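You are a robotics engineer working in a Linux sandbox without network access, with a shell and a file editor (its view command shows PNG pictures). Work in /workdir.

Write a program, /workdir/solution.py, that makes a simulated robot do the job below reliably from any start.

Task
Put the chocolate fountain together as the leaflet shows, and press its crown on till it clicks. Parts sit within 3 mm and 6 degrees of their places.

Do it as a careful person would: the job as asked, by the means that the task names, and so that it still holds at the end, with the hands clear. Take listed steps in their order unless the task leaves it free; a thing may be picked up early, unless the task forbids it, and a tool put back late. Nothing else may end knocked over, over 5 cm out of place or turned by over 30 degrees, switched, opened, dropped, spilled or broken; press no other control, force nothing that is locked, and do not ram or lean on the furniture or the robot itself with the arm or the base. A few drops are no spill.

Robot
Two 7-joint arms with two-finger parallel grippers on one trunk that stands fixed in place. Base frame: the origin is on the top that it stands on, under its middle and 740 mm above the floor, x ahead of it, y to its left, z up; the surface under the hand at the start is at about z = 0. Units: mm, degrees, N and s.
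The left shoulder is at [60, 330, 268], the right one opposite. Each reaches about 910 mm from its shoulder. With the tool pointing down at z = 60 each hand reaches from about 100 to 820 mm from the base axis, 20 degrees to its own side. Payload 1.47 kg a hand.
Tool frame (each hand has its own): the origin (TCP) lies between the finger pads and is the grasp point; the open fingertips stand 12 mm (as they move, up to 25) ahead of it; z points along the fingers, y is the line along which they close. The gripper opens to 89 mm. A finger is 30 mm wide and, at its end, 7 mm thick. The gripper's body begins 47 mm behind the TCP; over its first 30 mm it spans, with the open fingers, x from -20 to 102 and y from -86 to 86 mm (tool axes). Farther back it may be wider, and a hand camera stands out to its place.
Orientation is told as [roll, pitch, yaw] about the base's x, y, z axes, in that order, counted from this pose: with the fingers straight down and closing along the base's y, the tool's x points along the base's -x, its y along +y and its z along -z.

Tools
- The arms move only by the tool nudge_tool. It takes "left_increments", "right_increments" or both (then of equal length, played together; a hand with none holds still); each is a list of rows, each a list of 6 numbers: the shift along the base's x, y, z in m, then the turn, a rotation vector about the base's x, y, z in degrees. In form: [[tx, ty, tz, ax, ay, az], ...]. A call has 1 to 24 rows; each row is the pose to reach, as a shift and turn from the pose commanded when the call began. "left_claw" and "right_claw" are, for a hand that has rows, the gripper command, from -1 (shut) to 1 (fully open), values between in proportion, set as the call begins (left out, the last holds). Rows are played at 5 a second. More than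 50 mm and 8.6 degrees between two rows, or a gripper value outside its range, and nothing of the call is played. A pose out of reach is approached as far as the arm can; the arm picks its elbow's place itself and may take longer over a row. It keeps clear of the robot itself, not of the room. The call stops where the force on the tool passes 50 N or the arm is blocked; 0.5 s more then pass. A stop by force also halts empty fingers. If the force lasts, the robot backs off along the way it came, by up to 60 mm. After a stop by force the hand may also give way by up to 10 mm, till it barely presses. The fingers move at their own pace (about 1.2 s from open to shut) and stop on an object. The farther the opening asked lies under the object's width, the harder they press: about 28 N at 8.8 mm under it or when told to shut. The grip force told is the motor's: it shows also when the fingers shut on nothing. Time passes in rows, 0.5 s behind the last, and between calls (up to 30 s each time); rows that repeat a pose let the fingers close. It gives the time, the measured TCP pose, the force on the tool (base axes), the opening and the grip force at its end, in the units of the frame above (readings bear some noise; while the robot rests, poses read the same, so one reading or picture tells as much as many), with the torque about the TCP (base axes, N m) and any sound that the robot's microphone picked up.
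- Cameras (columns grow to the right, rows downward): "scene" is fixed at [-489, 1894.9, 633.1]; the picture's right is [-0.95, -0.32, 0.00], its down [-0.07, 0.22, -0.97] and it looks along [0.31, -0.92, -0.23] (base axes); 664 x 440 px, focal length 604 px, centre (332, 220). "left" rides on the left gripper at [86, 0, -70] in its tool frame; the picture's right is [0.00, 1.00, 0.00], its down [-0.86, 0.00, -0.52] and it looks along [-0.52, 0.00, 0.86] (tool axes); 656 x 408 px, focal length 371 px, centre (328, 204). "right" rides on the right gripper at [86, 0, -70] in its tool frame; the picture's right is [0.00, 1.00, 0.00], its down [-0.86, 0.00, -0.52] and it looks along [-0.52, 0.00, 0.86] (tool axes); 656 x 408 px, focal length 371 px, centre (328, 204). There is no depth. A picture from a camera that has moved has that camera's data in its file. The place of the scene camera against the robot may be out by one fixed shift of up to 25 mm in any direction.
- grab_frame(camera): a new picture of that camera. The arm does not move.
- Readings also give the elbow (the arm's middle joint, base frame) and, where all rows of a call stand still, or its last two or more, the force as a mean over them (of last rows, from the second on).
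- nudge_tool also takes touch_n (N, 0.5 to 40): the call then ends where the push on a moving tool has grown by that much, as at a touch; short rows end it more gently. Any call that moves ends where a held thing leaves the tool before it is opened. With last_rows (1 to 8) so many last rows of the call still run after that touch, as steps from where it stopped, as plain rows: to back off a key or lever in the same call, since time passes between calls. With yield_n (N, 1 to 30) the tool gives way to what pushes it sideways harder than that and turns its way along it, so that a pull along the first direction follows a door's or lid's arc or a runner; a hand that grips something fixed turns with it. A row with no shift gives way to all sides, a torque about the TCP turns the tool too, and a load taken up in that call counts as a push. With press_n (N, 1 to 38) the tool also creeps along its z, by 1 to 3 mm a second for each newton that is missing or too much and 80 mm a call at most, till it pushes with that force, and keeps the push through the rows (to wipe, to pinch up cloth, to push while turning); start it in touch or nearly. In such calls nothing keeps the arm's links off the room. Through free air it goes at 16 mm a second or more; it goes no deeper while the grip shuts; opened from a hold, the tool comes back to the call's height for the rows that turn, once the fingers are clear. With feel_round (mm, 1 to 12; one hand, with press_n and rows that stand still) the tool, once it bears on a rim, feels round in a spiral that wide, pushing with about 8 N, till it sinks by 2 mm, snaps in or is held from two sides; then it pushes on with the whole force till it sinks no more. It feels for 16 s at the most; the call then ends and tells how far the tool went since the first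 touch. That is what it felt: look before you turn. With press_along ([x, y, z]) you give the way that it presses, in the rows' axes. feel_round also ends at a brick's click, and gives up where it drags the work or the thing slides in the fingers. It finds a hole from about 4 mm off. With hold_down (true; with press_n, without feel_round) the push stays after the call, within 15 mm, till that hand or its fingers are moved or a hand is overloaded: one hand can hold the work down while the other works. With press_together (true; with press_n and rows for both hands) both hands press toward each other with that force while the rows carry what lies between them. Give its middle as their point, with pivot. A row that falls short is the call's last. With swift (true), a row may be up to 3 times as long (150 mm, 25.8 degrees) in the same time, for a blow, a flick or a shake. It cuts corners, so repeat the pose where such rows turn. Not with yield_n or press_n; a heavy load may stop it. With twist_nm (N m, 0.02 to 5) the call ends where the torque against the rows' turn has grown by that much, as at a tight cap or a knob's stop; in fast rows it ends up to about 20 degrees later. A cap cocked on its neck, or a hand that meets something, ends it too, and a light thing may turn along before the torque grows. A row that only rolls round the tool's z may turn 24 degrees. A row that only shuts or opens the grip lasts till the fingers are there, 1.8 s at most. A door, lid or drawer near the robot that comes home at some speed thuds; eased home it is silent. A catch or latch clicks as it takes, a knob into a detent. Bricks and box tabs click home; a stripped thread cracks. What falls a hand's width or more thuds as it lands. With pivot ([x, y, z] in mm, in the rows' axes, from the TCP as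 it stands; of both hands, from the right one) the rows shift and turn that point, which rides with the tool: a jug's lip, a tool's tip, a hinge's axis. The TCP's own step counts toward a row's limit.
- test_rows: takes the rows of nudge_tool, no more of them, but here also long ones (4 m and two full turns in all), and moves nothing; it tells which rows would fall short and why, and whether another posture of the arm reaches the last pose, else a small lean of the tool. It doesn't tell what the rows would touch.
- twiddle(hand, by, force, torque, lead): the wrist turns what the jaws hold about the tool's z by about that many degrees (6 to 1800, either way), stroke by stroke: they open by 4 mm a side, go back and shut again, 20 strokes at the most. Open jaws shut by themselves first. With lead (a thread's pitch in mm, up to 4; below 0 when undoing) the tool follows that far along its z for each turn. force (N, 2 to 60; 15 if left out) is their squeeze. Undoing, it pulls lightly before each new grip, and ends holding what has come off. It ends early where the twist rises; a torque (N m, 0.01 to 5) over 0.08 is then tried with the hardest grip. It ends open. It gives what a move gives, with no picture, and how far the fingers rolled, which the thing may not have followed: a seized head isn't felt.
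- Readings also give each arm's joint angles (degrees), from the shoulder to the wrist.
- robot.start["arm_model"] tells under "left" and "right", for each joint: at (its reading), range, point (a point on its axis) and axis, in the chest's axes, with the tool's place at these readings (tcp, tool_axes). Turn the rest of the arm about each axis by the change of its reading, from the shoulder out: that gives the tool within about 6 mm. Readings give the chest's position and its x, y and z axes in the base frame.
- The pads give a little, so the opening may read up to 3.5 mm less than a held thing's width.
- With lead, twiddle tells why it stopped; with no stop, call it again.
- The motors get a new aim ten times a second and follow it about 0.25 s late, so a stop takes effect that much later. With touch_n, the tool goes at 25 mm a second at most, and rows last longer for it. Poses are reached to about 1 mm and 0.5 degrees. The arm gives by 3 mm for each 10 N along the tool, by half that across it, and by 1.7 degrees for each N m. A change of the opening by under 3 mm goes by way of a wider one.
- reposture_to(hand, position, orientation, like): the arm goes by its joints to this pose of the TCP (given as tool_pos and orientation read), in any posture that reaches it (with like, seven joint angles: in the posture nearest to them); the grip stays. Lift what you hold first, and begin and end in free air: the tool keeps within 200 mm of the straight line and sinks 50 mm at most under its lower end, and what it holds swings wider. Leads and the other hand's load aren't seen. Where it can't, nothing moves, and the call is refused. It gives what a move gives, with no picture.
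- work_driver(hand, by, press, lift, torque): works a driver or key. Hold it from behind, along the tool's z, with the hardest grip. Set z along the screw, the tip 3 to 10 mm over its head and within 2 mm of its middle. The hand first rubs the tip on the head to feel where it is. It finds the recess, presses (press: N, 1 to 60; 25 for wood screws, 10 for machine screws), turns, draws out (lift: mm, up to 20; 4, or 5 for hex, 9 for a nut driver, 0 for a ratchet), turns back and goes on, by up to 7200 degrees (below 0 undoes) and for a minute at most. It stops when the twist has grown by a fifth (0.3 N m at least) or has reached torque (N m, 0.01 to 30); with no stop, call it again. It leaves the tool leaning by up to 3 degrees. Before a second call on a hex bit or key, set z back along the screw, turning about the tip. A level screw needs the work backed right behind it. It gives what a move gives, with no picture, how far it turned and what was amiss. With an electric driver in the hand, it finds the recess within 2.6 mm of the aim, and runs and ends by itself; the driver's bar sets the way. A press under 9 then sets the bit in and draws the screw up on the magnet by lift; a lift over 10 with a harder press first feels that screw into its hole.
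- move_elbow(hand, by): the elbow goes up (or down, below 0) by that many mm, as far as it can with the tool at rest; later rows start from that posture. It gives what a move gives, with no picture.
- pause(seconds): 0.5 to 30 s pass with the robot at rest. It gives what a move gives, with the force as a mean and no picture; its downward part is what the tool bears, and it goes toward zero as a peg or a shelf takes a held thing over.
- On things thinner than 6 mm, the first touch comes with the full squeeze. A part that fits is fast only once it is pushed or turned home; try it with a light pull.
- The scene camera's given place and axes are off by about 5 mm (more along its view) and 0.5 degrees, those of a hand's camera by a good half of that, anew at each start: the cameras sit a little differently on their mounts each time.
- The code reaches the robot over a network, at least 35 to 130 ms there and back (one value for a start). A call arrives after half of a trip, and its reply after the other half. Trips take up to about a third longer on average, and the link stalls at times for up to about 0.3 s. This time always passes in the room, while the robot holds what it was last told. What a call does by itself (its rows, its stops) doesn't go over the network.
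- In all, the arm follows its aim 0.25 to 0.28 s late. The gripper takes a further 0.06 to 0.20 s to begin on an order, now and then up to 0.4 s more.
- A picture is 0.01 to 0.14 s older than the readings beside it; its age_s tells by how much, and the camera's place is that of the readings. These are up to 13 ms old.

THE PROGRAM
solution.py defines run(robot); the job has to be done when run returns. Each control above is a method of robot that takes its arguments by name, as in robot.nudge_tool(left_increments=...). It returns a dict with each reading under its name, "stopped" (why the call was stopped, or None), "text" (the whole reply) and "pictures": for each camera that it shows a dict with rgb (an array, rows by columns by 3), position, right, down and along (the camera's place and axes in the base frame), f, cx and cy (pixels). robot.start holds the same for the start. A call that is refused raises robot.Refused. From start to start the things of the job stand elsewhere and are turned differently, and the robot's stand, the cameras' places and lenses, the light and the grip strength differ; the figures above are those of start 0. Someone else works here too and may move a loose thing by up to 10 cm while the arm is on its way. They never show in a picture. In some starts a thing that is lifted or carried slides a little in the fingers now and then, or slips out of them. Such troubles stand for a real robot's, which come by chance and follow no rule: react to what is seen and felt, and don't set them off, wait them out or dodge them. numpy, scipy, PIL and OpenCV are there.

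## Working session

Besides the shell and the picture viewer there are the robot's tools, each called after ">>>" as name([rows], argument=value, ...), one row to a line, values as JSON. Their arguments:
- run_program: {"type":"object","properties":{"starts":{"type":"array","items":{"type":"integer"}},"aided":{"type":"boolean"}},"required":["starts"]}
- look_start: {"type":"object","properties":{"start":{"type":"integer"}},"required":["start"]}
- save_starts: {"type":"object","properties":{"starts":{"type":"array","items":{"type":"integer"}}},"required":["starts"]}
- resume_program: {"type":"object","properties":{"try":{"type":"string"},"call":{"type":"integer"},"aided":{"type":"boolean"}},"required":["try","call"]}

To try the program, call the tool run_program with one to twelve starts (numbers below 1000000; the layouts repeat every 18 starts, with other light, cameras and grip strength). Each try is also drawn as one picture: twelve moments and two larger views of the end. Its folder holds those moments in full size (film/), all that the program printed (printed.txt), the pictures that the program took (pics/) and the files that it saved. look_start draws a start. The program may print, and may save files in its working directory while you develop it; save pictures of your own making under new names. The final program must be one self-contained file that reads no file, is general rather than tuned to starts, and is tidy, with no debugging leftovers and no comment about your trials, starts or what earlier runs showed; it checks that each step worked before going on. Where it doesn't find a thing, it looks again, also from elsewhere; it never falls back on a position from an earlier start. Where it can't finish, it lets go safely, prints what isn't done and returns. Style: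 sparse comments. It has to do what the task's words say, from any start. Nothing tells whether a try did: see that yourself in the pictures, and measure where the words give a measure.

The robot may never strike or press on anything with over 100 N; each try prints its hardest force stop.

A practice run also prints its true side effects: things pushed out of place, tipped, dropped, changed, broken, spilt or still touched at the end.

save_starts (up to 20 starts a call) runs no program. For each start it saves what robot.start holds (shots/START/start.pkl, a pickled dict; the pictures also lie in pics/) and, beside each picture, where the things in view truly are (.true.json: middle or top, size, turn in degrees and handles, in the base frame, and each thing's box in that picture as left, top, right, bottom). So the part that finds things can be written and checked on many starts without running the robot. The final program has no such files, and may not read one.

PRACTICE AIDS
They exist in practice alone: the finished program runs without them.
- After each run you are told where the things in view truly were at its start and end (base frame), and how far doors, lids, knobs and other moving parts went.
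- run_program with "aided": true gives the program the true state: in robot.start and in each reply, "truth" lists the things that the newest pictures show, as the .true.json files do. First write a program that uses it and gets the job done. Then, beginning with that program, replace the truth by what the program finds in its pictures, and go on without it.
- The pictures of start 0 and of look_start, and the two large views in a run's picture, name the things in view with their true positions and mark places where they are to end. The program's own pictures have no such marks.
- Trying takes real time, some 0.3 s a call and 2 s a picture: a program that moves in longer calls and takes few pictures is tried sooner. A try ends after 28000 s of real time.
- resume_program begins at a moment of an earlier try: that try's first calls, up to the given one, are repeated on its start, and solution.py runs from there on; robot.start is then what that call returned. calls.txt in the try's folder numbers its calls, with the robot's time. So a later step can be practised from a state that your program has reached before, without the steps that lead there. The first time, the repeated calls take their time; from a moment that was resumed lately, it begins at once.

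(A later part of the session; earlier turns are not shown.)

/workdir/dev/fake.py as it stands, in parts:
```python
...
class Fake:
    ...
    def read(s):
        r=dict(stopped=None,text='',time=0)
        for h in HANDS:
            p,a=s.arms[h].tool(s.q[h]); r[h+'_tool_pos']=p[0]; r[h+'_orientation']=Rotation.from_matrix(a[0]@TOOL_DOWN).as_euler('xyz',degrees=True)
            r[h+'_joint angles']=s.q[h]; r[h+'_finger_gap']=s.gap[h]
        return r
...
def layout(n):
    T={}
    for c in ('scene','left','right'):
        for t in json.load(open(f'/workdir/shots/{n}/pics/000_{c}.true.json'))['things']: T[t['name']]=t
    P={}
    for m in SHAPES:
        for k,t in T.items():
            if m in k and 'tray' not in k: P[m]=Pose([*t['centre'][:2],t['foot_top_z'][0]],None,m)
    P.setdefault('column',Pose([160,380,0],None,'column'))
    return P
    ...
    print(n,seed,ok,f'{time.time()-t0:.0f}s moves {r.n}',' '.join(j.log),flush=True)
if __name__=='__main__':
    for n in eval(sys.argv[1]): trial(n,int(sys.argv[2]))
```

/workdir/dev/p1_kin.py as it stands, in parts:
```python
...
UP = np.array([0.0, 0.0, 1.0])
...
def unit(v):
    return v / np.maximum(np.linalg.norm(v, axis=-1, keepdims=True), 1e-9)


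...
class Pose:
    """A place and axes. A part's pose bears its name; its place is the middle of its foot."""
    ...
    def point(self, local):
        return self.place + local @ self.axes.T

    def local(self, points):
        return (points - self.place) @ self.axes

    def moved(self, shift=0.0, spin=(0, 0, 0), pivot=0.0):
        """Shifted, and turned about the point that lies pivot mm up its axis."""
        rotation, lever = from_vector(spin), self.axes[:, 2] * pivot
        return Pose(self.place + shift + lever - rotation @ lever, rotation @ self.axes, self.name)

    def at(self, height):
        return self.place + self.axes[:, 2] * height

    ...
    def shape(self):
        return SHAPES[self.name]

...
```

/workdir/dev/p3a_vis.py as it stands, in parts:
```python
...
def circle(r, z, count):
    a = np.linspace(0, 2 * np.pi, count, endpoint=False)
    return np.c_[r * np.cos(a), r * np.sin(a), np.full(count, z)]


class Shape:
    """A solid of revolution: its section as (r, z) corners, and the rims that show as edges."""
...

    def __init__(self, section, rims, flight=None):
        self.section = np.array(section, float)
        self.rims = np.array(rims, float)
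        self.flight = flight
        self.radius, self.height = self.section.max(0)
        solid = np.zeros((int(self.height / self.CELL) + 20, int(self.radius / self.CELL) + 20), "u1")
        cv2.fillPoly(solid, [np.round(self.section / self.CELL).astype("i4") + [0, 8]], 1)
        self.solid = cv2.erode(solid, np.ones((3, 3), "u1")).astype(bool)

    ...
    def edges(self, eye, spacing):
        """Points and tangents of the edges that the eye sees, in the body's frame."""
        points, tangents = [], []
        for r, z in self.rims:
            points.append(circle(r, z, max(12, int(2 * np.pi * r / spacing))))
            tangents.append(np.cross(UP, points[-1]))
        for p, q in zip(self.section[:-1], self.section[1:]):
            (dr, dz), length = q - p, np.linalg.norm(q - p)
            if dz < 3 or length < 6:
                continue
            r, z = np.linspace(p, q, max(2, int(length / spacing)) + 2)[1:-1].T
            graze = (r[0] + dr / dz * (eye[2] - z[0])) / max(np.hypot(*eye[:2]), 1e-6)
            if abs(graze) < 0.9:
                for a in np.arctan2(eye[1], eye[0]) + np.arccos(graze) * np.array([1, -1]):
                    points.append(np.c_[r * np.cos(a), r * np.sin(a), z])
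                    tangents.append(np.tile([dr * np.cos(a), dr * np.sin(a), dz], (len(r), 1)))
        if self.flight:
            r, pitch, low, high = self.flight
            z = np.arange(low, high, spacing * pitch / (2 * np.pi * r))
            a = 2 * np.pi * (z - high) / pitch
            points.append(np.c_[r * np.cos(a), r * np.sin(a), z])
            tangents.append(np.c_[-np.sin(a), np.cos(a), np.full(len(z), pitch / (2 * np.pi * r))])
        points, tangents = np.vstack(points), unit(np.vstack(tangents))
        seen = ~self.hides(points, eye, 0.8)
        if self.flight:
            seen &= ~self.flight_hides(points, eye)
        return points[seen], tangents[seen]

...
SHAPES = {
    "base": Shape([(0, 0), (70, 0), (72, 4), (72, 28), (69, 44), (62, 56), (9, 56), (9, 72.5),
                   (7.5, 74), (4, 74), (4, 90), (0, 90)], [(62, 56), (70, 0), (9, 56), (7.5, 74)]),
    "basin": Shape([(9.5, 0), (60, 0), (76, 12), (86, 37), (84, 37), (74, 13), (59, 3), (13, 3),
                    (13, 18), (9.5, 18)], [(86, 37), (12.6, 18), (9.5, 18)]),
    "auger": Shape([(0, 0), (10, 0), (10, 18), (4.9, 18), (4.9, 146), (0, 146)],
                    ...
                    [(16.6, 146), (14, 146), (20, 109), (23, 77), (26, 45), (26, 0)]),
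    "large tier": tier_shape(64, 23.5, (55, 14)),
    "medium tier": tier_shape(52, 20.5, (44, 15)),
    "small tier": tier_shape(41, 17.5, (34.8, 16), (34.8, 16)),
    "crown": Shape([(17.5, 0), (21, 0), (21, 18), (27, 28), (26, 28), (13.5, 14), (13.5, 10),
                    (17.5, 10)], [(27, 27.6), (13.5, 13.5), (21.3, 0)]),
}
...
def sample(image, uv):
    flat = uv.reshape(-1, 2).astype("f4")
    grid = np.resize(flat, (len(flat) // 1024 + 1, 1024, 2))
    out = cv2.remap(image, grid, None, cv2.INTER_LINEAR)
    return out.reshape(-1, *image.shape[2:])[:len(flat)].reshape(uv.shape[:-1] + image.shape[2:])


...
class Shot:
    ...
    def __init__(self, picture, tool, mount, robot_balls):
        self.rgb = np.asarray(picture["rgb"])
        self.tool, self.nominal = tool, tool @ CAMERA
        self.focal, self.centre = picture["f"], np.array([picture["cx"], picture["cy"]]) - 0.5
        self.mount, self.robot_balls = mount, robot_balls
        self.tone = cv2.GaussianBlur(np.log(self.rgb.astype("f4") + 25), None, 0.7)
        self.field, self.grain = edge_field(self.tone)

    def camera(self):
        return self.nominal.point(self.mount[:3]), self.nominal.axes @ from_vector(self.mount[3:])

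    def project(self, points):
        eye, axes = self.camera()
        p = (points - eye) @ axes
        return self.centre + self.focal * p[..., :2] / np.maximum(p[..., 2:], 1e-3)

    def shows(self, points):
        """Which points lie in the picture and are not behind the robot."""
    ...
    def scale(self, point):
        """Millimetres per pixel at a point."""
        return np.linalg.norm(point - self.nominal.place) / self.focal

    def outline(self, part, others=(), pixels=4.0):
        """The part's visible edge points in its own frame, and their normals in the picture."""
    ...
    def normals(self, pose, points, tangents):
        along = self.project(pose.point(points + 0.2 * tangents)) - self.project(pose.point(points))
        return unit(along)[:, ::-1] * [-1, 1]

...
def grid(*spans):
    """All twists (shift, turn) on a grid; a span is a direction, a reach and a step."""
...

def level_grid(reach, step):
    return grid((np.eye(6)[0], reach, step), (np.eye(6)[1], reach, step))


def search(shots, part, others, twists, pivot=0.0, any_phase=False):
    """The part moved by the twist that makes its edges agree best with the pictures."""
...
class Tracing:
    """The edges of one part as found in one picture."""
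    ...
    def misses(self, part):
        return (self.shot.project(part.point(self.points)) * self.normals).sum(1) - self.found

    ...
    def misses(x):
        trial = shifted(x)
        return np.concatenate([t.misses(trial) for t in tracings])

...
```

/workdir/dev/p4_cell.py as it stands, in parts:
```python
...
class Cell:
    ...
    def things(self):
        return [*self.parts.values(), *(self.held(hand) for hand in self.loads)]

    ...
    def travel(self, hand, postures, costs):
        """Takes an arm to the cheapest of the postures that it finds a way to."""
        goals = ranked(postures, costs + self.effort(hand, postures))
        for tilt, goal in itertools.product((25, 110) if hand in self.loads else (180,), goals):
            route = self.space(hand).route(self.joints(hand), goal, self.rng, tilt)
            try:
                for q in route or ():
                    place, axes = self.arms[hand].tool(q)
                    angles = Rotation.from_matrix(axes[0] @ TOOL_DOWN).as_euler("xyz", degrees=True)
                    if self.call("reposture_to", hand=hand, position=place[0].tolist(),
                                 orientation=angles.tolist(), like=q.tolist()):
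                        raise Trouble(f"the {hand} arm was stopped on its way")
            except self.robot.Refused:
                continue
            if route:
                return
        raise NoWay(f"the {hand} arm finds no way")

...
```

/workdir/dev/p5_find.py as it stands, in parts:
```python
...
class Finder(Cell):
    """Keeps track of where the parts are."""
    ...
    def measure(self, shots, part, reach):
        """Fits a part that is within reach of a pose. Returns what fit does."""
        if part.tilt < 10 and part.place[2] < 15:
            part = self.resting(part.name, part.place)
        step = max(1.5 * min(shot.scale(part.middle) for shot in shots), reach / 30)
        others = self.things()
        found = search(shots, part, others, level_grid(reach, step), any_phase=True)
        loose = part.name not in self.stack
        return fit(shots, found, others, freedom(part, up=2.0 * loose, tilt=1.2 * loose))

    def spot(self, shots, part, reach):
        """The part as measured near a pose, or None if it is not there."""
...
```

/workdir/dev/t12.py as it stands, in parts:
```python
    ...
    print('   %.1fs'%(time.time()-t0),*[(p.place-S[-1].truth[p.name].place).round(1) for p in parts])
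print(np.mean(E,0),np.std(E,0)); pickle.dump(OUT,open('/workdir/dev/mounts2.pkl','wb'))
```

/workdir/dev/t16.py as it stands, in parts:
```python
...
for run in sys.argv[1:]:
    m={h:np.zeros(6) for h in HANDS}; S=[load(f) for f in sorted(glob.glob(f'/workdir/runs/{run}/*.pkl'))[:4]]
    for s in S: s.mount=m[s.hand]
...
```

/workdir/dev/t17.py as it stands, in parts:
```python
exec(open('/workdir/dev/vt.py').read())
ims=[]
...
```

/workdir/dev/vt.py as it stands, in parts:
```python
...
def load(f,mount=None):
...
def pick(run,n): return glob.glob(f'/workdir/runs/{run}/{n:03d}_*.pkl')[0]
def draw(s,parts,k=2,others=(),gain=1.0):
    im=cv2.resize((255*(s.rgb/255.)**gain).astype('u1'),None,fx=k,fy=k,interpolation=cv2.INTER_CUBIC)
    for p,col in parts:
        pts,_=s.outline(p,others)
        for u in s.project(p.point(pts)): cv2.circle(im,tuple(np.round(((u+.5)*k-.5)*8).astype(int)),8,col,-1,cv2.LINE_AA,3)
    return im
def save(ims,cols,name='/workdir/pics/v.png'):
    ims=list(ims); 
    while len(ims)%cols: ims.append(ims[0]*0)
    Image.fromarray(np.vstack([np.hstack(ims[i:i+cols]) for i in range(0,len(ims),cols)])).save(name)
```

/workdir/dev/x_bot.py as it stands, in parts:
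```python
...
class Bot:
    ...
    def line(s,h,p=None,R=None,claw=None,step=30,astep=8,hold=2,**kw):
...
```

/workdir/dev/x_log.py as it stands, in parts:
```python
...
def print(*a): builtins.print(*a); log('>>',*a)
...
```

View /workdir/pics/v.png

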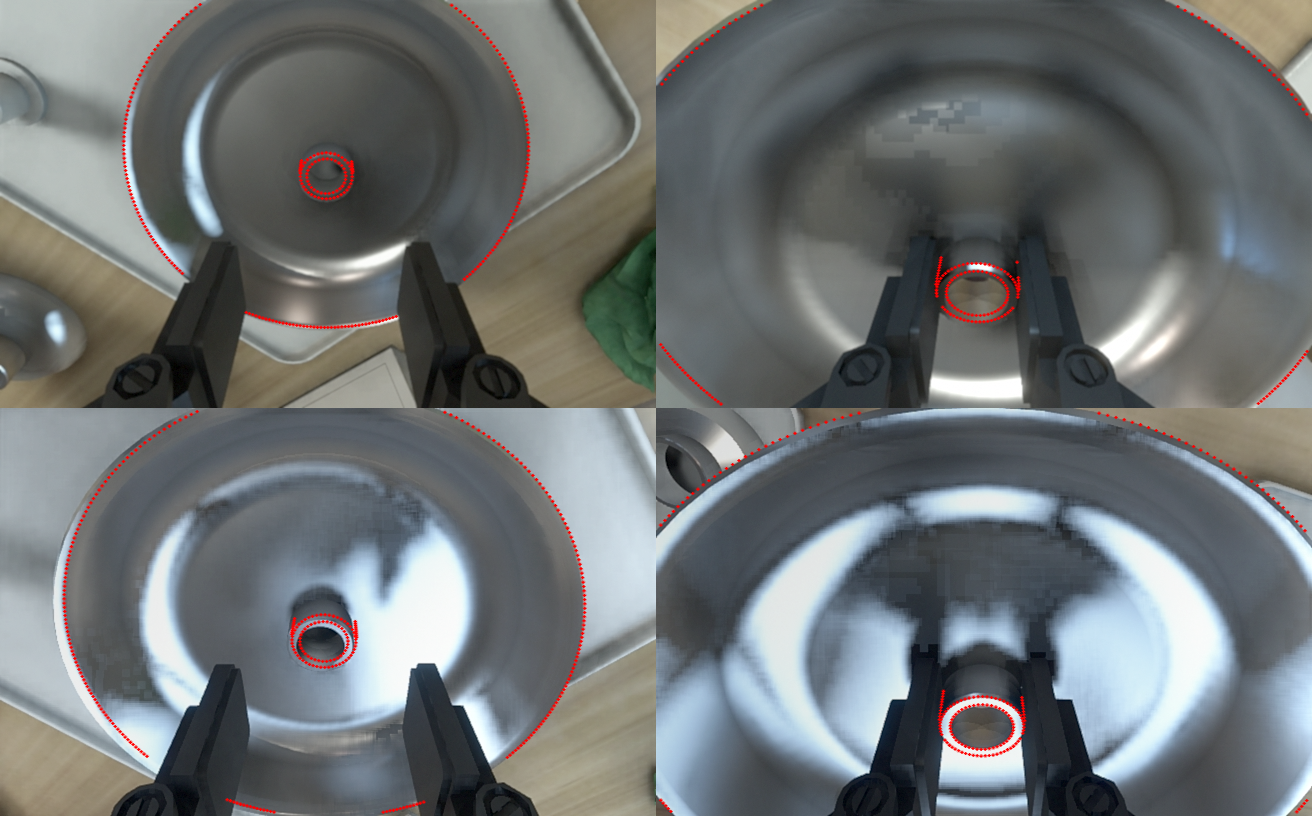

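```bash
cd /workdir && cat > dev/t13.py <<'E'
exec(open('/workdir/dev/vt.py').read())
M=pickle.load(open('/workdir/dev/mounts2.pkl','rb'))
def gather(name,runs=None,tags=('watch','take','confirm'),maxd=330):
    out=[]
    for run in runs or sorted(r.split('/')[-1] for r in glob.glob('/workdir/runs/0*') if r.split('/')[-1]>'011'):
        last=None
        for f in sorted(glob.glob(f'/workdir/runs/{run}/*.pkl'))[:110]:
            if f.split('_')[-1][:-4] not in tags: continue
            d=pickle.load(open(f,'rb'))
            if not any(name in k and 'tray' not in k for k in d['fresh']) or name in d['held']: continue
            if last is not None and np.linalg.norm(last-d['position'])<1: continue
            t=[t for k,t in d['truth'].items() if name in k and 'tray' not in k][0]
            if t['tilt']>0 or t['foot_top_z'][0] not in (0,4,8) or np.linalg.norm(np.subtract(t['centre'],d['position']))>maxd: continue
            s=load(f,M.get((run,d['cam']))); p=s.truth[name]; p.place[2]=t['foot_top_z'][0]
            if not s.shows(p.at(p.shape.height)[None])[0]: continue
            q=search([s],p,[],level_grid(0.6,0.3),any_phase=True); s.truth[name]=q
            last=np.array(d['position']); s.run=run; out.append(s)
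    return out
def amap(name,S,r0,r1,z0,z1,st=0.25):
    R,Z=np.meshgrid(np.arange(r0,r1,st),np.arange(z0,z1,st)); tot=np.zeros(R.shape); cnt=np.zeros(R.shape)
    rc,zc=(r0+r1)/2,(z0+z1)/2
    for s in S:
        p=s.truth[name]; eye=p.local(s.camera()[0])
        for a in np.linspace(0,2*np.pi,36,endpoint=False):
            P=np.stack([R*np.cos(a),R*np.sin(a),Z],-1).reshape(-1,3); W=p.point(P)
            ok=s.shows(W[::150]).mean()>0.9
            if not ok: continue
            n=s.normals(p,P,np.array([-np.sin(a),np.cos(a),0])); uv=s.project(W)
            g=np.sqrt(((sample(s.tone,uv+.5*n)-sample(s.tone,uv-.5*n))**2).mean(1))
            tot+=np.sqrt(g).reshape(R.shape); cnt+=1
    m=tot/cnt; m=(m-m.min())/(m.max()-m.min())
    pk=np.argwhere((m==cv2.dilate(m,np.ones((5,5))))&(m>0.6)); print(name,len(S),[(float(R[i,j]),float(Z[i,j]),round(float(m[i,j]),2)) for i,j in pk])
    k=6; im=cv2.applyColorMap((cv2.resize(m[::-1],None,fx=k,fy=k)*255).astype('u1'),cv2.COLORMAP_VIRIDIS)[...,::-1].copy()
    px=lambda r,z:(int((r-r0)/st*k+k/2),int(im.shape[0]-(z-z0)/st*k-k/2))
    for r in range(int(r0),int(r1)+1): cv2.line(im,px(r,z0),px(r,z0+.3),(255,255,255)); cv2.putText(im,str(r),px(r-.3,z0+.4),0,.33,(255,255,255))
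    for z in range(int(z0),int(z1)+1): cv2.line(im,px(r0,z),px(r0+.3,z),(255,255,255)); cv2.putText(im,str(z),px(r0+.3,z-.1),0,.33,(255,255,255))
    cv2.polylines(im,[np.array([px(*q) for q in SHAPES[name].section])],True,(255,255,255))
    for q in SHAPES[name].rims: cv2.circle(im,px(*q),4,(255,0,0),1)
    cv2.putText(im,name,(150,20),0,.5,(255,255,255))
    return im
if __name__=='__main__':
    ims=[]
    for n,boxes in (('basin',[(78,31),(5,11)]),('large tier',[(57,-5),(18,31)]),('medium tier',[(45,-5),(15,31)]),('small tier',[(34,-5),(12,31)]),('crown',[(19,21),(7,7),(14,-5)]),('column',[(8,139)])):
        S=gather(n)
        ims+=[amap(n,S,r,r+13,z,z+12) for r,z in boxes]
    save(ims,4)
E
time python dev/t13.py
```

```text
basin 24 [(86.0, 37.25, 1.0)]
basin 24 [(13.5, 17.25, 0.66), (9.5, 18.25, 1.0), (12.5, 18.25, 0.65)]
large tier 21 [(63.75, 1.5, 1.0), (63.5, 2.25, 1.0), (63.25, 3.25, 1.0), (63.0, 4.0, 0.99), (62.75, 4.75, 0.99)]
large tier 21 [(21.5, 31.0, 0.93), (23.75, 36.5, 0.71), (26.5, 37.5, 1.0), (23.5, 38.0, 0.73), (26.25, 38.75, 1.0), (23.25, 39.25, 0.72), (26.0, 39.75, 0.99), (23.0, 41.0, 0.68), (25.75, 41.0, 0.97), (25.5, 42.25, 0.94)]
medium tier 31 [(52.0, 0.5, 1.0), (51.25, 3.5, 0.77), (51.0, 4.5, 0.77), (50.5, 6.25, 0.78)]
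medium tier 31 [(19.0, 31.0, 0.89), (21.0, 33.75, 0.7), (20.75, 35.75, 0.72), (23.25, 38.0, 1.0), (20.5, 38.25, 0.89), (18.25, 40.5, 0.62), (22.75, 40.75, 0.89), (22.5, 42.0, 0.9)]
small tier 25 [(42.0, -4.5, 0.79), (41.5, -2.0, 0.82), (41.25, -0.75, 0.84), (41.0, 0.5, 0.84), (40.75, 1.75, 0.82), (40.5, 3.0, 0.81), (40.25, 4.0, 0.8), (40.0, 5.25, 0.78), (36.75, 6.75, 1.0)]
small tier 25 [(16.25, 31.0, 0.73), (21.0, 32.5, 0.84), (20.75, 33.75, 0.86), (17.75, 34.75, 0.78), (16.0, 35.0, 0.71), (20.25, 37.75, 0.98), (17.25, 38.25, 1.0), (17.0, 41.25, 0.85), (19.75, 41.75, 0.94), (16.75, 42.75, 0.84)]
crown 31 [(26.25, 26.5, 0.9), (27.0, 27.25, 1.0), (25.75, 28.75, 0.92), (26.5, 29.75, 0.94)]
crown 31 [(13.5, 11.25, 1.0), (13.25, 14.0, 0.96)]
crown 31 [(14.0, 6.75, 1.0)]
column 28 [(13.75, 146.25, 1.0), (16.75, 146.25, 0.8)]
real	0m11.816s
user	0m10.781s
sys	0m0.929s
```

View /workdir/pics/v.png

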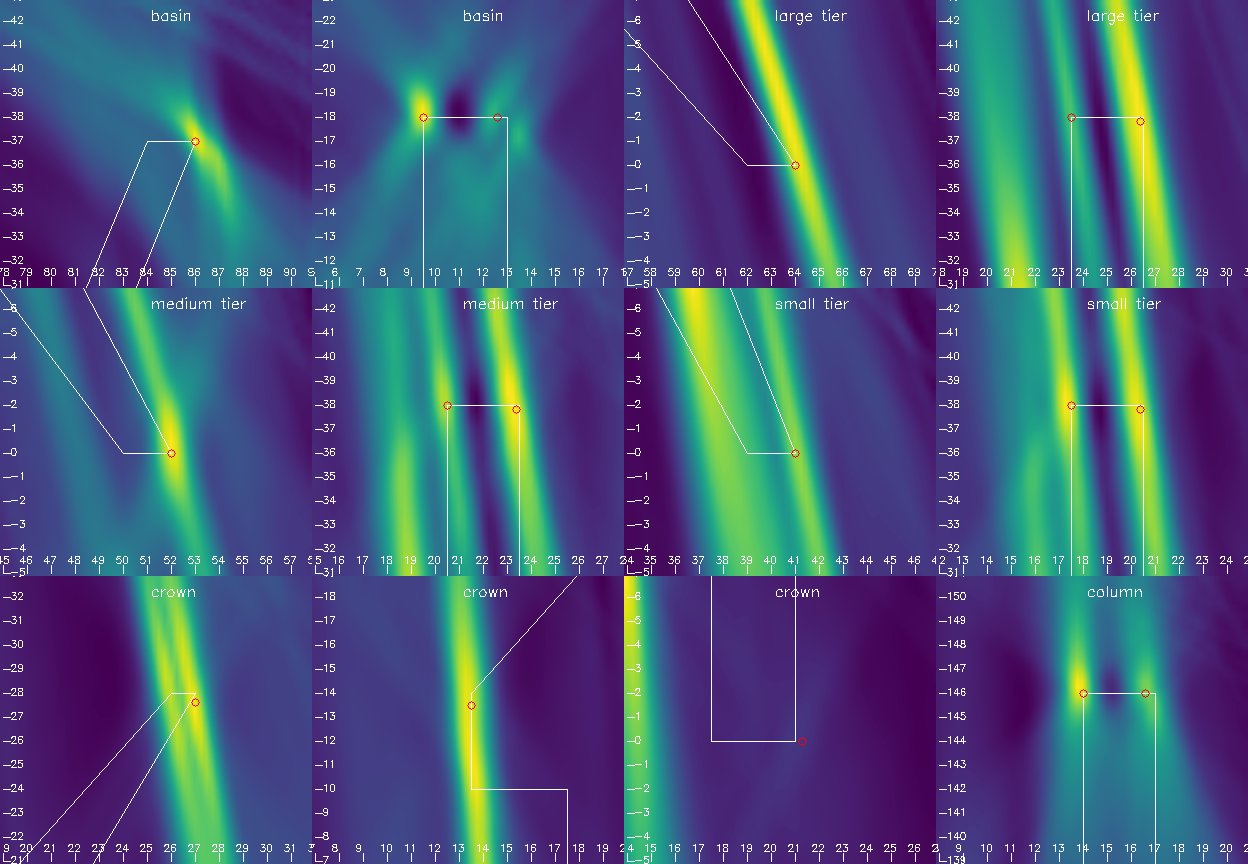

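```bash
cd /workdir && cat > dev/t17.py <<'E'
exec(open('/workdir/dev/vt.py').read())
ims=[]
for run,n in (('013_start13',8),('013_start13',10),('013_start5',18),('013_start5',9),('013_start4',7),('013_start4',9)):
    s=load(pick(run,n)); p=s.truth['base']
    im=draw(s,[(p,(0,255,0))],k=3,gain=0.8); c=(s.project(p.at(50))*3).astype(int)
    f=s.scale(p.middle); h=int(100/f*3); im=np.pad(im,((h,h),(h,h),(0,0)))[c[1]:c[1]+2*h,c[0]:c[0]+2*h]
    ims.append(cv2.resize(im,(480,480),interpolation=cv2.INTER_AREA))
save(ims,3)
E
python dev/t17.py
```

```text
(no output)
```

View /workdir/pics/v.png

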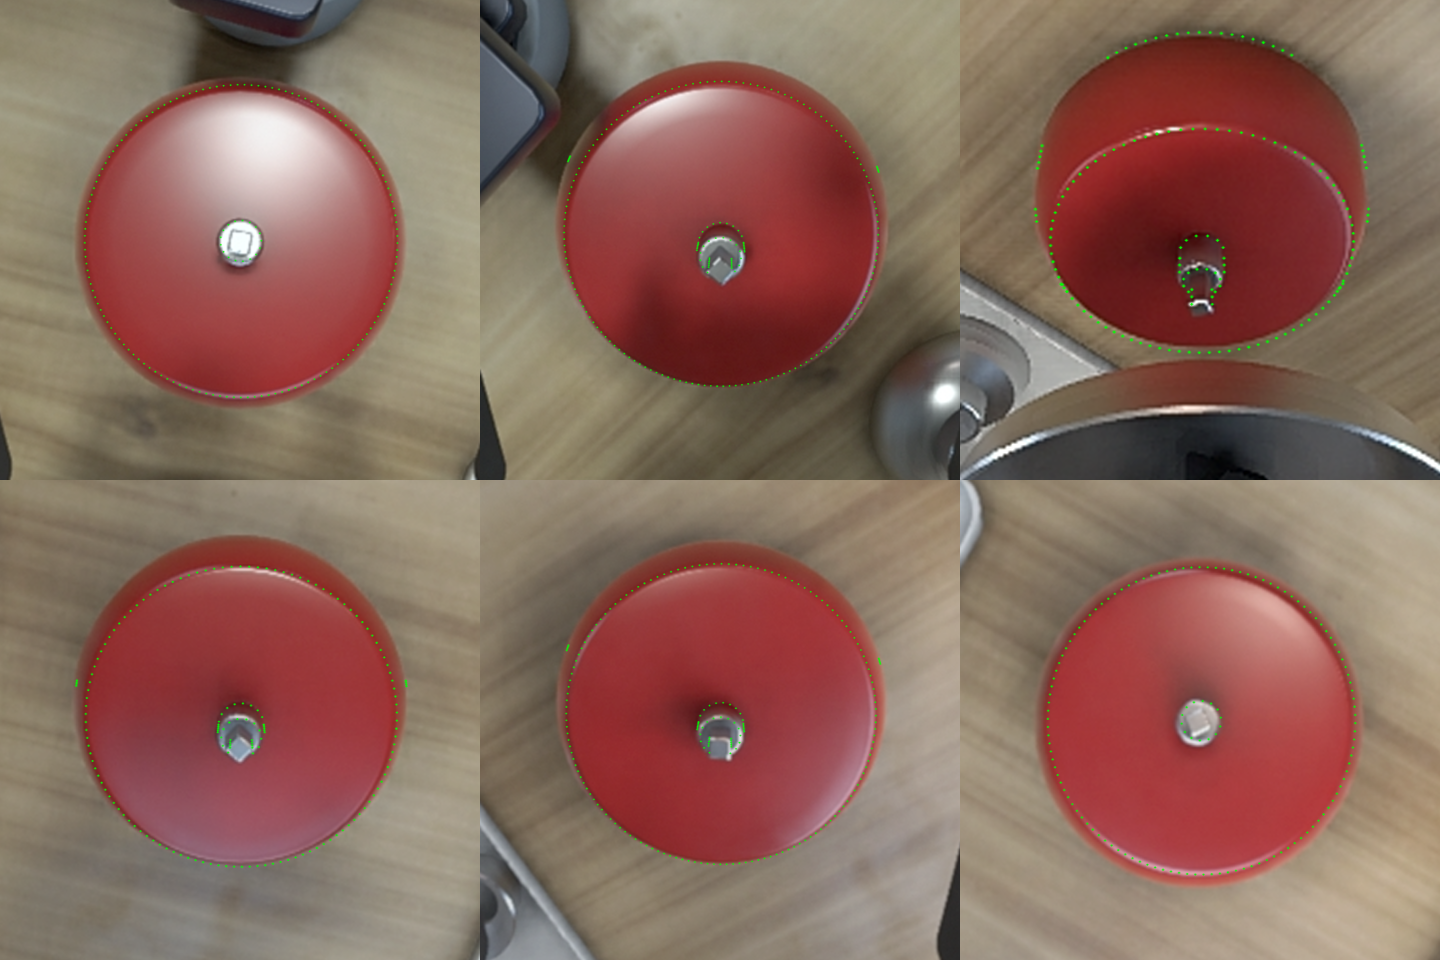

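```bash
cd /workdir && cat > dev/t18.py <<'E'
exec(open('/workdir/dev/t13.py').read().split("if __name__")[0])
S=gather('base',tags=('watch','aim','survey'),maxd=560); print(len(S))
R,Z=np.meshgrid(np.arange(54,80,.25),np.arange(-2,62,1.0)); per=[]
for s in S:
    if 'basin' in s.things and s.things['basin'].place[2]>40 and 'basin' not in s.d['held']: continue
    t=s.raw['base']; p=Pose((*t['centre'][:2],0),None,'base'); f=s.rgb.astype('f4')+8
    red=(f[...,0]-f[...,1])/(f[...,0]+f[...,1]); lim=[]
    for a in np.linspace(0,2*np.pi,72,endpoint=False):
        W=p.point(np.stack([R*np.cos(a),R*np.sin(a),Z],-1).reshape(-1,3))
        if s.shows(W[::40]).mean()<1: continue
        v=sample(red,s.project(W)).reshape(R.shape)
        ins=v>0.27; out=np.where(ins.any(1),R[0][len(R[0])-1-np.argmax(ins[:,::-1],1)],np.nan); lim.append(out)
    if len(lim)>50: per.append(np.nanpercentile(lim,12,axis=0))
per=np.array(per); print(len(per))
for z,a,b in list(zip(Z[:,0],np.nanpercentile(per,15,axis=0),np.nanmedian(per,0)))[::2]: print(z,round(a,1),round(b,1))
E
python dev/t18.py 2>/dev/null
```

```text
503
398
-2.0 61.2 62.0
0.0 63.2 63.9
2.0 65.2 65.9
4.0 67.1 67.8
6.0 68.6 69.2
8.0 67.5 70.0
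10.0 66.3 69.8
12.0 65.9 69.6
14.0 64.6 69.6
16.0 63.6 69.6
18.0 66.2 69.8
20.0 65.8 69.8
22.0 66.1 69.8
24.0 65.4 69.8
26.0 65.4 69.8
28.0 65.5 69.8
30.0 66.1 69.8
32.0 67.0 69.6
34.0 67.7 69.5
36.0 67.7 69.3
38.0 67.3 69.1
40.0 66.9 68.8
42.0 66.4 68.2
44.0 65.8 67.4
46.0 65.2 66.6
48.0 64.5 65.7
50.0 63.8 64.5
52.0 62.8 63.5
54.0 61.1 61.8
56.0 58.3 59.1
58.0 55.1 56.0
60.0 55.8 56.7
```

```bash
cd /workdir && python - <<'E'
s=open('dev/p3a_vis.py').read()
s=s.replace('''        for p, q in zip(self.section[:-1], self.section[1:]):
''','''        for before, corner, after in zip(self.section, self.section[1:], self.section[2:]):
            if self.bulging and corner[0] > 20 and np.abs(self.rims - corner).sum(1).min() > 1:
                ring = circle(*corner, int(2 * np.pi * corner[0] / spacing))
                out, up = (ring[:, :2] / corner[0]) @ eye[:2] - corner[0], eye[2] - corner[1]
                facing = [dz * out - dr * up > 0 for dr, dz in (corner - before, after - corner)]
                points.append(ring[facing[0] != facing[1]])
                tangents.append(np.cross(UP, points[-1]))
        for p, q in zip(self.section[:-1], self.section[1:]):
''')
s=s.replace("def __init__(self, section, rims, flight=None):","def __init__(self, section, rims, flight=None, bulging=False):")
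s=s.replace("        self.flight = flight\n","        self.flight, self.bulging = flight, bulging\n")
s=s.replace("[(62, 56), (70, 0), (9, 56), (7.5, 74)]),","[(62, 56), (70, 0), (9, 56), (7.5, 74)], bulging=True),")
s=s.replace("[(27, 27.6), (13.5, 13.5), (21.3, 0)]","[(26.7, 27.7), (13.5, 11), (21.3, 0)]")
open('dev/p3a_vis.py','w').write(s)
E
cat > dev/t18.py <<'E'
exec(open('/workdir/dev/t13.py').read().split("if __name__")[0])
def views():
    out=[]
    for run in sorted(r.split('/')[-1] for r in glob.glob('/workdir/runs/0*') if r.split('/')[-1]>'011'):
        last=None
        for f in sorted(glob.glob(f'/workdir/runs/{run}/*.pkl'))[:36]:
            d=pickle.load(open(f,'rb'))
            if 'fountain base' not in d['fresh']: continue
            if any(n=='basin' and p[2]>40 and n not in d['held'] for n,p,a in d['things']): break
            if last is not None and np.linalg.norm(last-d['position'])<1: continue
            s=load(f,M.get((run,d['cam']))); last=np.array(d['position'])
            if f.endswith('survey.pkl') and (run,d['cam']) not in M: continue
            s.truth['base'].place[2]=0
            if len(s.outline(s.truth['base'],list(s.things.values()))[0])>100: out.append(s)
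    return out
if __name__=='__main__':
    S=views(); print(len(S))
    sec=[(0, 0), (70, 0), (72, 4), (72, 28), (71,36),(69, 44),(66,51), (62, 56), (9, 56), (9, 72.5),(7.5, 74), (4, 74), (4, 90), (0, 90)]
    for it in range(5):
        SHAPES['base']=Shape(sec,[sec[7],sec[1],(9,56),(7.5,74)],bulging=True); res={}
        for s in S:
            p=s.truth['base']; t=Tracing(s,p,s.outline(p,list(s.things.values())),2.5/s.scale(p.middle))
            m=t.misses(p); rad=unit(t.points*[1,1,0])
            sl=((s.project(p.point(t.points+rad))-s.project(p.point(t.points)))*t.normals).sum(1)
            for P,mm,k,w in zip(t.points,m,sl,t.weights):
                if w>0.5 and abs(k)*s.scale(p.middle)>0.5: res.setdefault((round(np.hypot(*P[:2]),1),round(P[2],1)),[]).append(-mm/k)
        rep={k:(round(np.median(v),2),round(np.percentile(v,75)-np.percentile(v,25),1),len(v)) for k,v in res.items() if len(v)>60}
        print(sorted((tuple(map(float,k)),tuple(map(float,v))) for k,v in rep.items()))
        sec=[(round(r+0.8*rep.get((round(r,1),round(z,1)),(0,))[0]*(r>20),1),z) for r,z in sec]
    print(sec)
E
python dev/t18.py
```

```text
108
[((4.0, 82.0), (0.42, 1.7, 106.0)), ((7.5, 74.0), (0.27, 1.3, 1088.0)), ((9.0, 56.0), (-0.36, 0.9, 629.0)), ((9.0, 60.1), (-0.25, 1.5, 90.0)), ((9.0, 64.2), (-0.38, 1.5, 112.0)), ((9.0, 68.4), (-0.23, 1.4, 147.0)), ((62.0, 56.0), (-0.19, 1.3, 9704.0)), ((63.3, 54.3), (-1.25, 1.3, 106.0)), ((64.7, 52.7), (-1.32, 1.3, 108.0)), ((66.0, 51.0), (-1.68, 0.7, 2132.0)), ((67.0, 48.7), (-1.86, 0.6, 121.0)), ((68.0, 46.3), (-1.78, 0.6, 115.0)), ((69.0, 44.0), (-1.16, 1.5, 2099.0)), ((69.7, 41.3), (-1.0, 1.0, 136.0)), ((70.0, 0.0), (0.64, 1.5, 1337.0)), ((70.3, 38.7), (-1.0, 1.1, 145.0)), ((71.0, 36.0), (-0.62, 1.0, 1602.0)), ((71.3, 33.3), (-1.06,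 1.0, 164.0)), ((71.7, 30.7), (-1.22, 1.0, 160.0)), ((72.0, 4.0), (-1.28, 1.4, 1286.0)), ((72.0, 8.0), (-0.85, 1.1, 114.0)), ((72.0, 12.0), (-1.15, 1.1, 108.0)), ((72.0, 16.0), (-1.1, 1.0, 98.0)), ((72.0, 20.0), (-1.36, 0.9, 104.0)), ((72.0, 24.0), (-1.46, 0.7, 102.0)), ((72.0, 28.0), (-1.34, 0.8, 1115.0))]
[((4.0, 82.0), (0.42, 1.7, 106.0)), ((7.5, 74.0), (0.27, 1.3, 1089.0)), ((9.0, 56.0), (-0.36, 0.9, 629.0)), ((9.0, 60.1), (-0.25, 1.5, 90.0)), ((9.0, 64.2), (-0.38, 1.5, 112.0)), ((9.0, 68.4), (-0.23, 1.4, 147.0)), ((61.8, 56.0), (-0.06, 1.3, 9671.0)), ((64.7, 51.0), (-0.52, 0.7, 838.0)), ((65.8, 48.7), (-0.82, 0.9, 152.0)), ((67.0, 46.3), (-0.86, 0.9, 142.0)), ((68.1, 44.0), (-1.04, 0.9, 2308.0)), ((68.9, 41.3), (-0.78, 1.6, 135.0)), ((69.7, 38.7), (-0.81, 1.6, 140.0)), ((70.5, 0.0), (-0.12, 1.9, 2187.0)), ((70.5, 36.0), (-0.33, 1.0, 2921.0)), ((70.6, 33.3), (-0.49, 0.9, 158.0)), ((70.8, 30.7), (-0.49, 0.8, 157.0)), ((70.9, 20.0), (-0.38, 1.0, 119.0)), ((70.9, 24.0), (-0.46, 1.1, 124.0)), ((70.9, 28.0), (-0.04, 1.0, 214.0)), ((71.0, 4.0), (0.12, 1.0, 459.0)), ((71.0, 8.0), (-0.01, 1.1, 118.0)), ((71.0, 12.0), (-0.21, 0.9, 114.0)), ((71.0, 16.0), (-0.21, 1.0, 106.0))]
[((4.0, 82.0), (0.42, 1.7, 106.0)), ((7.5, 74.0), (0.27, 1.3, 1089.0)), ((9.0, 56.0), (-0.36, 0.9, 629.0)), ((9.0, 60.1), (-0.25, 1.5, 90.0)), ((9.0, 64.2), (-0.38, 1.5, 112.0)), ((9.0, 68.4), (-0.23, 1.4, 147.0)), ((61.8, 56.0), (-0.06, 1.3, 9671.0)), ((64.3, 51.0), (-0.18, 0.7, 677.0)), ((65.3, 48.7), (-0.36, 1.1, 166.0)), ((66.3, 46.3), (-0.33, 1.0, 166.0)), ((67.3, 44.0), (-0.49, 0.7, 1049.0)), ((68.3, 41.3), (-0.3, 1.3, 141.0)), ((69.2, 38.7), (-0.32, 1.5, 142.0)), ((70.2, 36.0), (-0.22, 1.3, 3315.0)), ((70.4, 0.0), (-0.05, 2.0, 2054.0)), ((70.4, 33.3), (-0.36, 0.8, 161.0)), ((70.7, 30.7), (-0.25, 0.9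, 103.0)), ((70.9, 24.0), (-0.49, 1.1, 123.0)), ((70.9, 28.0), (-0.3, 0.8, 540.0)), ((71.0, 12.0), (-0.26, 0.9, 113.0)), ((71.0, 16.0), (-0.41, 1.0, 111.0)), ((71.0, 20.0), (-0.39, 1.0, 119.0)), ((71.1, 4.0), (-0.07, 1.1, 704.0)), ((71.1, 8.0), (-0.1, 1.1, 118.0))]
[((4.0, 82.0), (0.42, 1.7, 106.0)), ((7.5, 74.0), (0.27, 1.3, 1089.0)), ((9.0, 56.0), (-0.36, 0.9, 629.0)), ((9.0, 60.1), (-0.25, 1.5, 90.0)), ((9.0, 64.2), (-0.38, 1.5, 112.0)), ((9.0, 68.4), (-0.23, 1.4, 147.0)), ((61.8, 56.0), (-0.06, 1.3, 9671.0)), ((64.2, 51.0), (-0.11, 0.6, 929.0)), ((65.1, 48.7), (-0.2, 1.1, 167.0)), ((66.0, 46.3), (-0.15, 1.2, 166.0)), ((67.9, 41.3), (0.1, 1.4, 140.0)), ((69.0, 38.7), (0.14, 1.5, 140.0)), ((70.0, 36.0), (-0.14, 1.2, 3998.0)), ((70.2, 33.3), (-0.24, 1.0, 180.0)), ((70.4, 0.0), (-0.05, 2.0, 2050.0)), ((70.5, 30.7), (-0.21, 0.9, 176.0)), ((70.7, 28.0), (-0.14, 0.8, 772.0)), ((70.8, 16.0), (-0.24, 1.0, 110.0)), ((70.8, 20.0), (-0.27, 1.0, 120.0)), ((70.8, 24.0), (-0.37, 1.1, 126.0)), ((70.9, 12.0), (-0.19, 0.8, 98.0)), ((71.0, 4.0), (0.12, 1.0, 597.0)), ((71.0, 8.0), (0.1, 1.2, 111.0))]
[((4.0, 82.0), (0.42, 1.7, 106.0)), ((7.5, 74.0), (0.27, 1.3, 1089.0)), ((9.0, 56.0), (-0.36, 0.9, 629.0)), ((9.0, 60.1), (-0.25, 1.5, 90.0)), ((9.0, 64.2), (-0.38, 1.5, 112.0)), ((9.0, 68.4), (-0.23, 1.4, 147.0)), ((61.8, 56.0), (-0.06, 1.3, 9671.0)), ((64.1, 51.0), (-0.06, 0.8, 485.0)), ((65.0, 48.7), (-0.16, 1.1, 167.0)), ((66.0, 46.3), (-0.07, 1.1, 167.0)), ((66.9, 44.0), (-0.11, 0.5, 496.0)), ((67.9, 41.3), (0.13, 1.5, 137.0)), ((68.9, 38.7), (0.15, 1.4, 139.0)), ((69.9, 36.0), (-0.05, 1.3, 3679.0)), ((70.1, 33.3), (-0.17, 1.0, 180.0)), ((70.4, 0.0), (-0.05, 2.0, 2054.0)), ((70.4, 30.7), (-0.26, 1.0, 152.0)), ((70.6, 28.0), (-0.09, 0.7, 725.0)), ((70.7, 24.0), (-0.35, 1.1, 129.0)), ((70.8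, 16.0), (-0.16, 1.0, 109.0)), ((70.8, 20.0), (-0.23, 1.0, 124.0)), ((70.9, 12.0), (-0.23, 0.9, 119.0)), ((71.0, 8.0), (-0.08, 1.3, 119.0)), ((71.1, 4.0), (-0.01, 1.1, 803.0))]
[(0.0, 0), (np.float64(70.4), 0), (np.float64(71.1), 4), (np.float64(70.5), 28), (np.float64(69.9), 36), (np.float64(66.8), 44), (np.float64(64.1), 51), (np.float64(61.8), 56), (np.float64(9.0), 56), (9.0, 72.5), (np.float64(7.5), 74), (4.0, 74), (4.0, 90), (0.0, 90)]
```

```bash
cd /workdir && python - <<'E'
s=open('dev/p3a_vis.py').read()
a=s.index('    "base": Shape('); b=s.index('    "basin": Shape(')
s=s[:a]+'''    "base": Shape([(0, 0), (70.4, 0), (71, 4), (70.2, 35), (61.8, 56), (8.7, 56), (8.7, 72.5),
                   (7.7, 74), (4.2, 74), (4.2, 90), (0, 90)],
                  [(61.8, 56), (70.4, 0), (8.7, 56), (7.7, 74)], bulging=True),
'''+s[b:]
s=s.replace('''def level_grid(reach, step):
    return grid((np.eye(6)[0], reach, step), (np.eye(6)[1], reach, step))
''','''def shifts(reach, step, height=0.0):
    x, y, z = np.eye(6)[:3]
    return grid((x, reach, step), (y, reach, step), (z, height, 1.0))
''')
open('dev/p3a_vis.py','w').write(s)
s=open('dev/p5_find.py').read()
s=s.replace('''        found = search(shots, part, others, level_grid(reach, step), any_phase=True)
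        loose = part.name not in self.stack
''','''        loose = part.name not in self.stack
        found = search(shots, part, others, shifts(reach, step), any_phase=True)
        found = search(shots, found, others, shifts(4, 0.67, 2.0 * loose))
''')
open('dev/p5_find.py','w').write(s)
E
sed -i 's/level_grid/shifts/g' dev/p6_job.py dev/t1[0-9].py
cat > dev/t19.py <<'E'
exec(open('/workdir/dev/t18.py').read().split("if __name__")[0])
rng=np.random.default_rng(0)
for name in sys.argv[1:] or SHAPES:
    S=views() if name=='base' else gather(name); E=[]
    for s in S:
        c=Finder(_R()); c.parts={k:v for k,v in s.things.items()}; t=s.raw[name]
        T=Pose((*t['centre'][:2],0 if name=='base' else t['foot_top_z'][0]),None,name)
        p,share,n=c.measure([s],T.moved((*rng.normal(0,3,2),0)),12)
        h=p.shape.height*(0.5 if name in('base','basin') else 0.85)
        E.append([*(p.at(h)-T.at(h)),p.tilt,share,n,np.linalg.norm(p.middle-s.camera()[0])])
        if np.hypot(*E[-1][:2])>1.8 or abs(E[-1][2])>2.5 or share<0.4: print('   ',s.file.split('runs/')[1],np.round(E[-1],1),round(share,2))
    E=np.array(E); print(name,len(E),'mean',E.mean(0),'sd',E.std(0)[:5],'min share',E[:,4].min().round(2))
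E
python dev/t19.py
```

```text
Traceback (most recent call last):
  File "/workdir/dev/t19.py", line 1, in <module>
    exec(open('/workdir/dev/t18.py').read().split("if __name__")[0])
    ~~~~^^^^^^^^^^^^^^^^^^^^^^^^^^^^^^^^^^^^^^^^^^^^^^^^^^^^^^^^^^^^
  File "<string>", line 1
    exec(open('/workdir/dev/t13.py').read().split("
                                                  ^
SyntaxError: unterminated string literal (detected at line 1)
```

```bash
cd /workdir && python - <<'E'
a=open('dev/t13.py').read().split("\nif __name__")[0]
b=open('dev/t18.py').read().split("\nif __name__")[0].split('\n',1)[1]
open('dev/gv.py','w').write(a+'\n'+b+'\n')
s=open('dev/t19.py').read().split('\n',1)[1]
open('dev/t19.py','w').write("exec(open('/workdir/dev/gv.py').read())\n"+s)
E
python dev/t19.py
```

```text
    011_start2/001_survey.pkl [  1.6  -1.1   0.    0.    0.6 106.  524.7] 0.6
    012_start0/016_aim.pkl [  1.6  -2.4   0.    0.    0.6 187.  419. ] 0.59
    012_start1/021_aim.pkl [  0.7  -2.    0.    0.    0.5 186.  421.4] 0.54
    012_start1/023_aim.pkl [  0.7  -1.7   0.    0.    0.5 186.  421.6] 0.55
    012_start1/025_aim.pkl [  0.7  -1.8   0.    0.    0.5 186.  421.5] 0.54
    012_start1/027_aim.pkl [  0.9  -1.8   0.    0.    0.5 186.  421.5] 0.54
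    012_start1/029_aim.pkl [  0.9  -2.    0.    0.    0.5 186.  421.3] 0.54
    012_start1/031_aim.pkl [  0.8  -1.8   0.    0.    0.5 186.  421.5] 0.54
    012_start1/033_aim.pkl [  0.8  -1.8   0.    0.    0.5 186.  421.5] 0.54
    012_start1/035_aim.pkl [  0.9  -1.8   0.    0.    0.5 186.  421.5] 0.55
    012_start13/016_aim.pkl [  2.3  -0.9   0.    0.    0.5 187.  415.3] 0.5
    012_start13/018_aim.pkl [  2.5  -0.4   0.    0.    0.5 185.  415.5] 0.52
    012_start13/020_aim.pkl [  2.3  -0.3   0.    0.    0.5 186.  415.7] 0.52
    012_start13/022_aim.pkl [  2.4  -0.4   0.    0.    0.5 186.  415.6] 0.51
    012_start13/024_aim.pkl [  2.4  -0.4   0.    0.    0.5 185.  415.6] 0.53
    012_start13/026_aim.pkl [  2.4  -0.4   0.    0.    0.5 185.  415.5] 0.52
    012_start13/028_aim.pkl [  2.2  -0.4   0.    0.    0.5 186.  415.8] 0.51
    012_start13/030_aim.pkl [  2.4  -0.4   0.    0.    0.5 185.  415.6] 0.52
    012_start13/032_aim.pkl [  2.3  -0.4   0.    0.    0.5 186.  415.7] 0.51
    012_start13/034_aim.pkl [  2.5  -0.5   0.    0.    0.5 186.  415.5] 0.51
    012_start13/036_aim.pkl [  2.3  -0.4   0.    0.    0.5 186.  415.7] 0.51
    012_start5/016_aim.pkl [  1.9  -1.    0.    0.    0.5 192.  419.1] 0.55
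    013_start0/011_sweep.pkl [  1.8   0.9   0.    0.    0.6 209.  448.7] 0.55
    013_start0/016_sweep.pkl [  2.6  -0.2   0.    0.    0.6 193.  468.4] 0.62
    013_start13/005_confirm.pkl [  1.3   3.1   0.    0.    0.5 145.  439.6] 0.51
    013_start4/009_watch.pkl [  1.8  -1.7   0.    0.    0.5 264.  306.9] 0.53
    013_start5/005_confirm.pkl [ -0.8  -3.4   0.    0.    0.6 106.  466.3] 0.64
    013_start5/006_confirm.pkl [ -2.   -0.2   0.    0.    0.7 202.  411.4] 0.68
    013_start5/009_watch.pkl [ -0.9  -1.6   0.    0.    0.6 277.  301.4] 0.6
    013_start5/018_aim.pkl [ -2.7   1.6   0.    0.    0.7 195.  417.3] 0.67
base 108 mean [  0.51  -0.28   0.     0.     0.6  230.09 371.5 ] sd [0.99 0.89 0.   0.   0.06] min share 0.5
basin 24 mean [ -0.14   0.2    0.09   0.24   0.71 287.21 150.67] sd [0.3  0.28 0.29 0.14 0.07] min share 0.57
    013_start0/006_confirm.pkl [ -0.9   0.1   2.1   0.4   0.4 124.  325. ] 0.38
    013_start5/020_watch.pkl [ -1.8   0.9   1.8   0.1   0.5 163.  247.6] 0.5
auger 23 mean [ -0.23   0.13   0.59   0.25   0.53 184.7  235.44] sd [0.79 0.68 1.09 0.24 0.07] min share 0.38
    013_start0/005_confirm.pkl [ -1.1   1.    4.1   0.7   0.5 176.  324.6] 0.53
    013_start13/032_watch.pkl [ -2.1   0.3  -2.4   0.5   0.6 271.  274.8] 0.63
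    013_start13/034_watch.pkl [ -1.9   0.3  -1.8   0.5   0.6 275.  240. ] 0.6
    013_start4/005_confirm.pkl [  3.3  -0.3  -0.1   0.9   0.5 152.  322. ] 0.48
    013_start5/005_confirm.pkl [  0.   -0.4  -2.9   0.    0.7 178.  325.9] 0.68
column 28 mean [  0.23   0.35  -0.21   0.37   0.63 299.29 237.78] sd [1.02 0.42 1.3  0.28 0.06] min share 0.48
large tier 21 mean [ -0.03   0.08   0.28   0.4    0.7  389.14 190.98] sd [0.18 0.15 0.32 0.27 0.04] min share 0.63
medium tier 31 mean [  0.11  -0.05  -0.18   0.3    0.66 311.65 206.79] sd [0.25 0.24 0.46 0.15 0.06] min share 0.54
small tier 25 mean [  0.14   0.15   0.12   0.32   0.7  356.8  199.15] sd [0.39 0.28 0.49 0.1  0.07] min share 0.53
    011_start2/084_watch.pkl [  0.1  -0.3  -3.9   0.3   0.8 105.  223.3] 0.81
    013_start13/007_confirm.pkl [ -1.1  -0.9  -3.5   0.1   0.8  69.  320.3] 0.77
    013_start13/073_watch.pkl [  0.1  -0.   -2.6   0.7   0.8 107.  215.9] 0.81
    013_start4/069_confirm.pkl [  0.8   0.9  -4.    0.2   0.7  72.  323.6] 0.73
    013_start4/074_take.pkl [  0.6   0.3  -3.    0.5   0.7 170.  137.7] 0.69
crown 31 mean [  0.12   0.02  -0.68   0.43   0.74 118.48 205.32] sd [0.4  0.42 1.56 0.29 0.07] min share 0.64
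```

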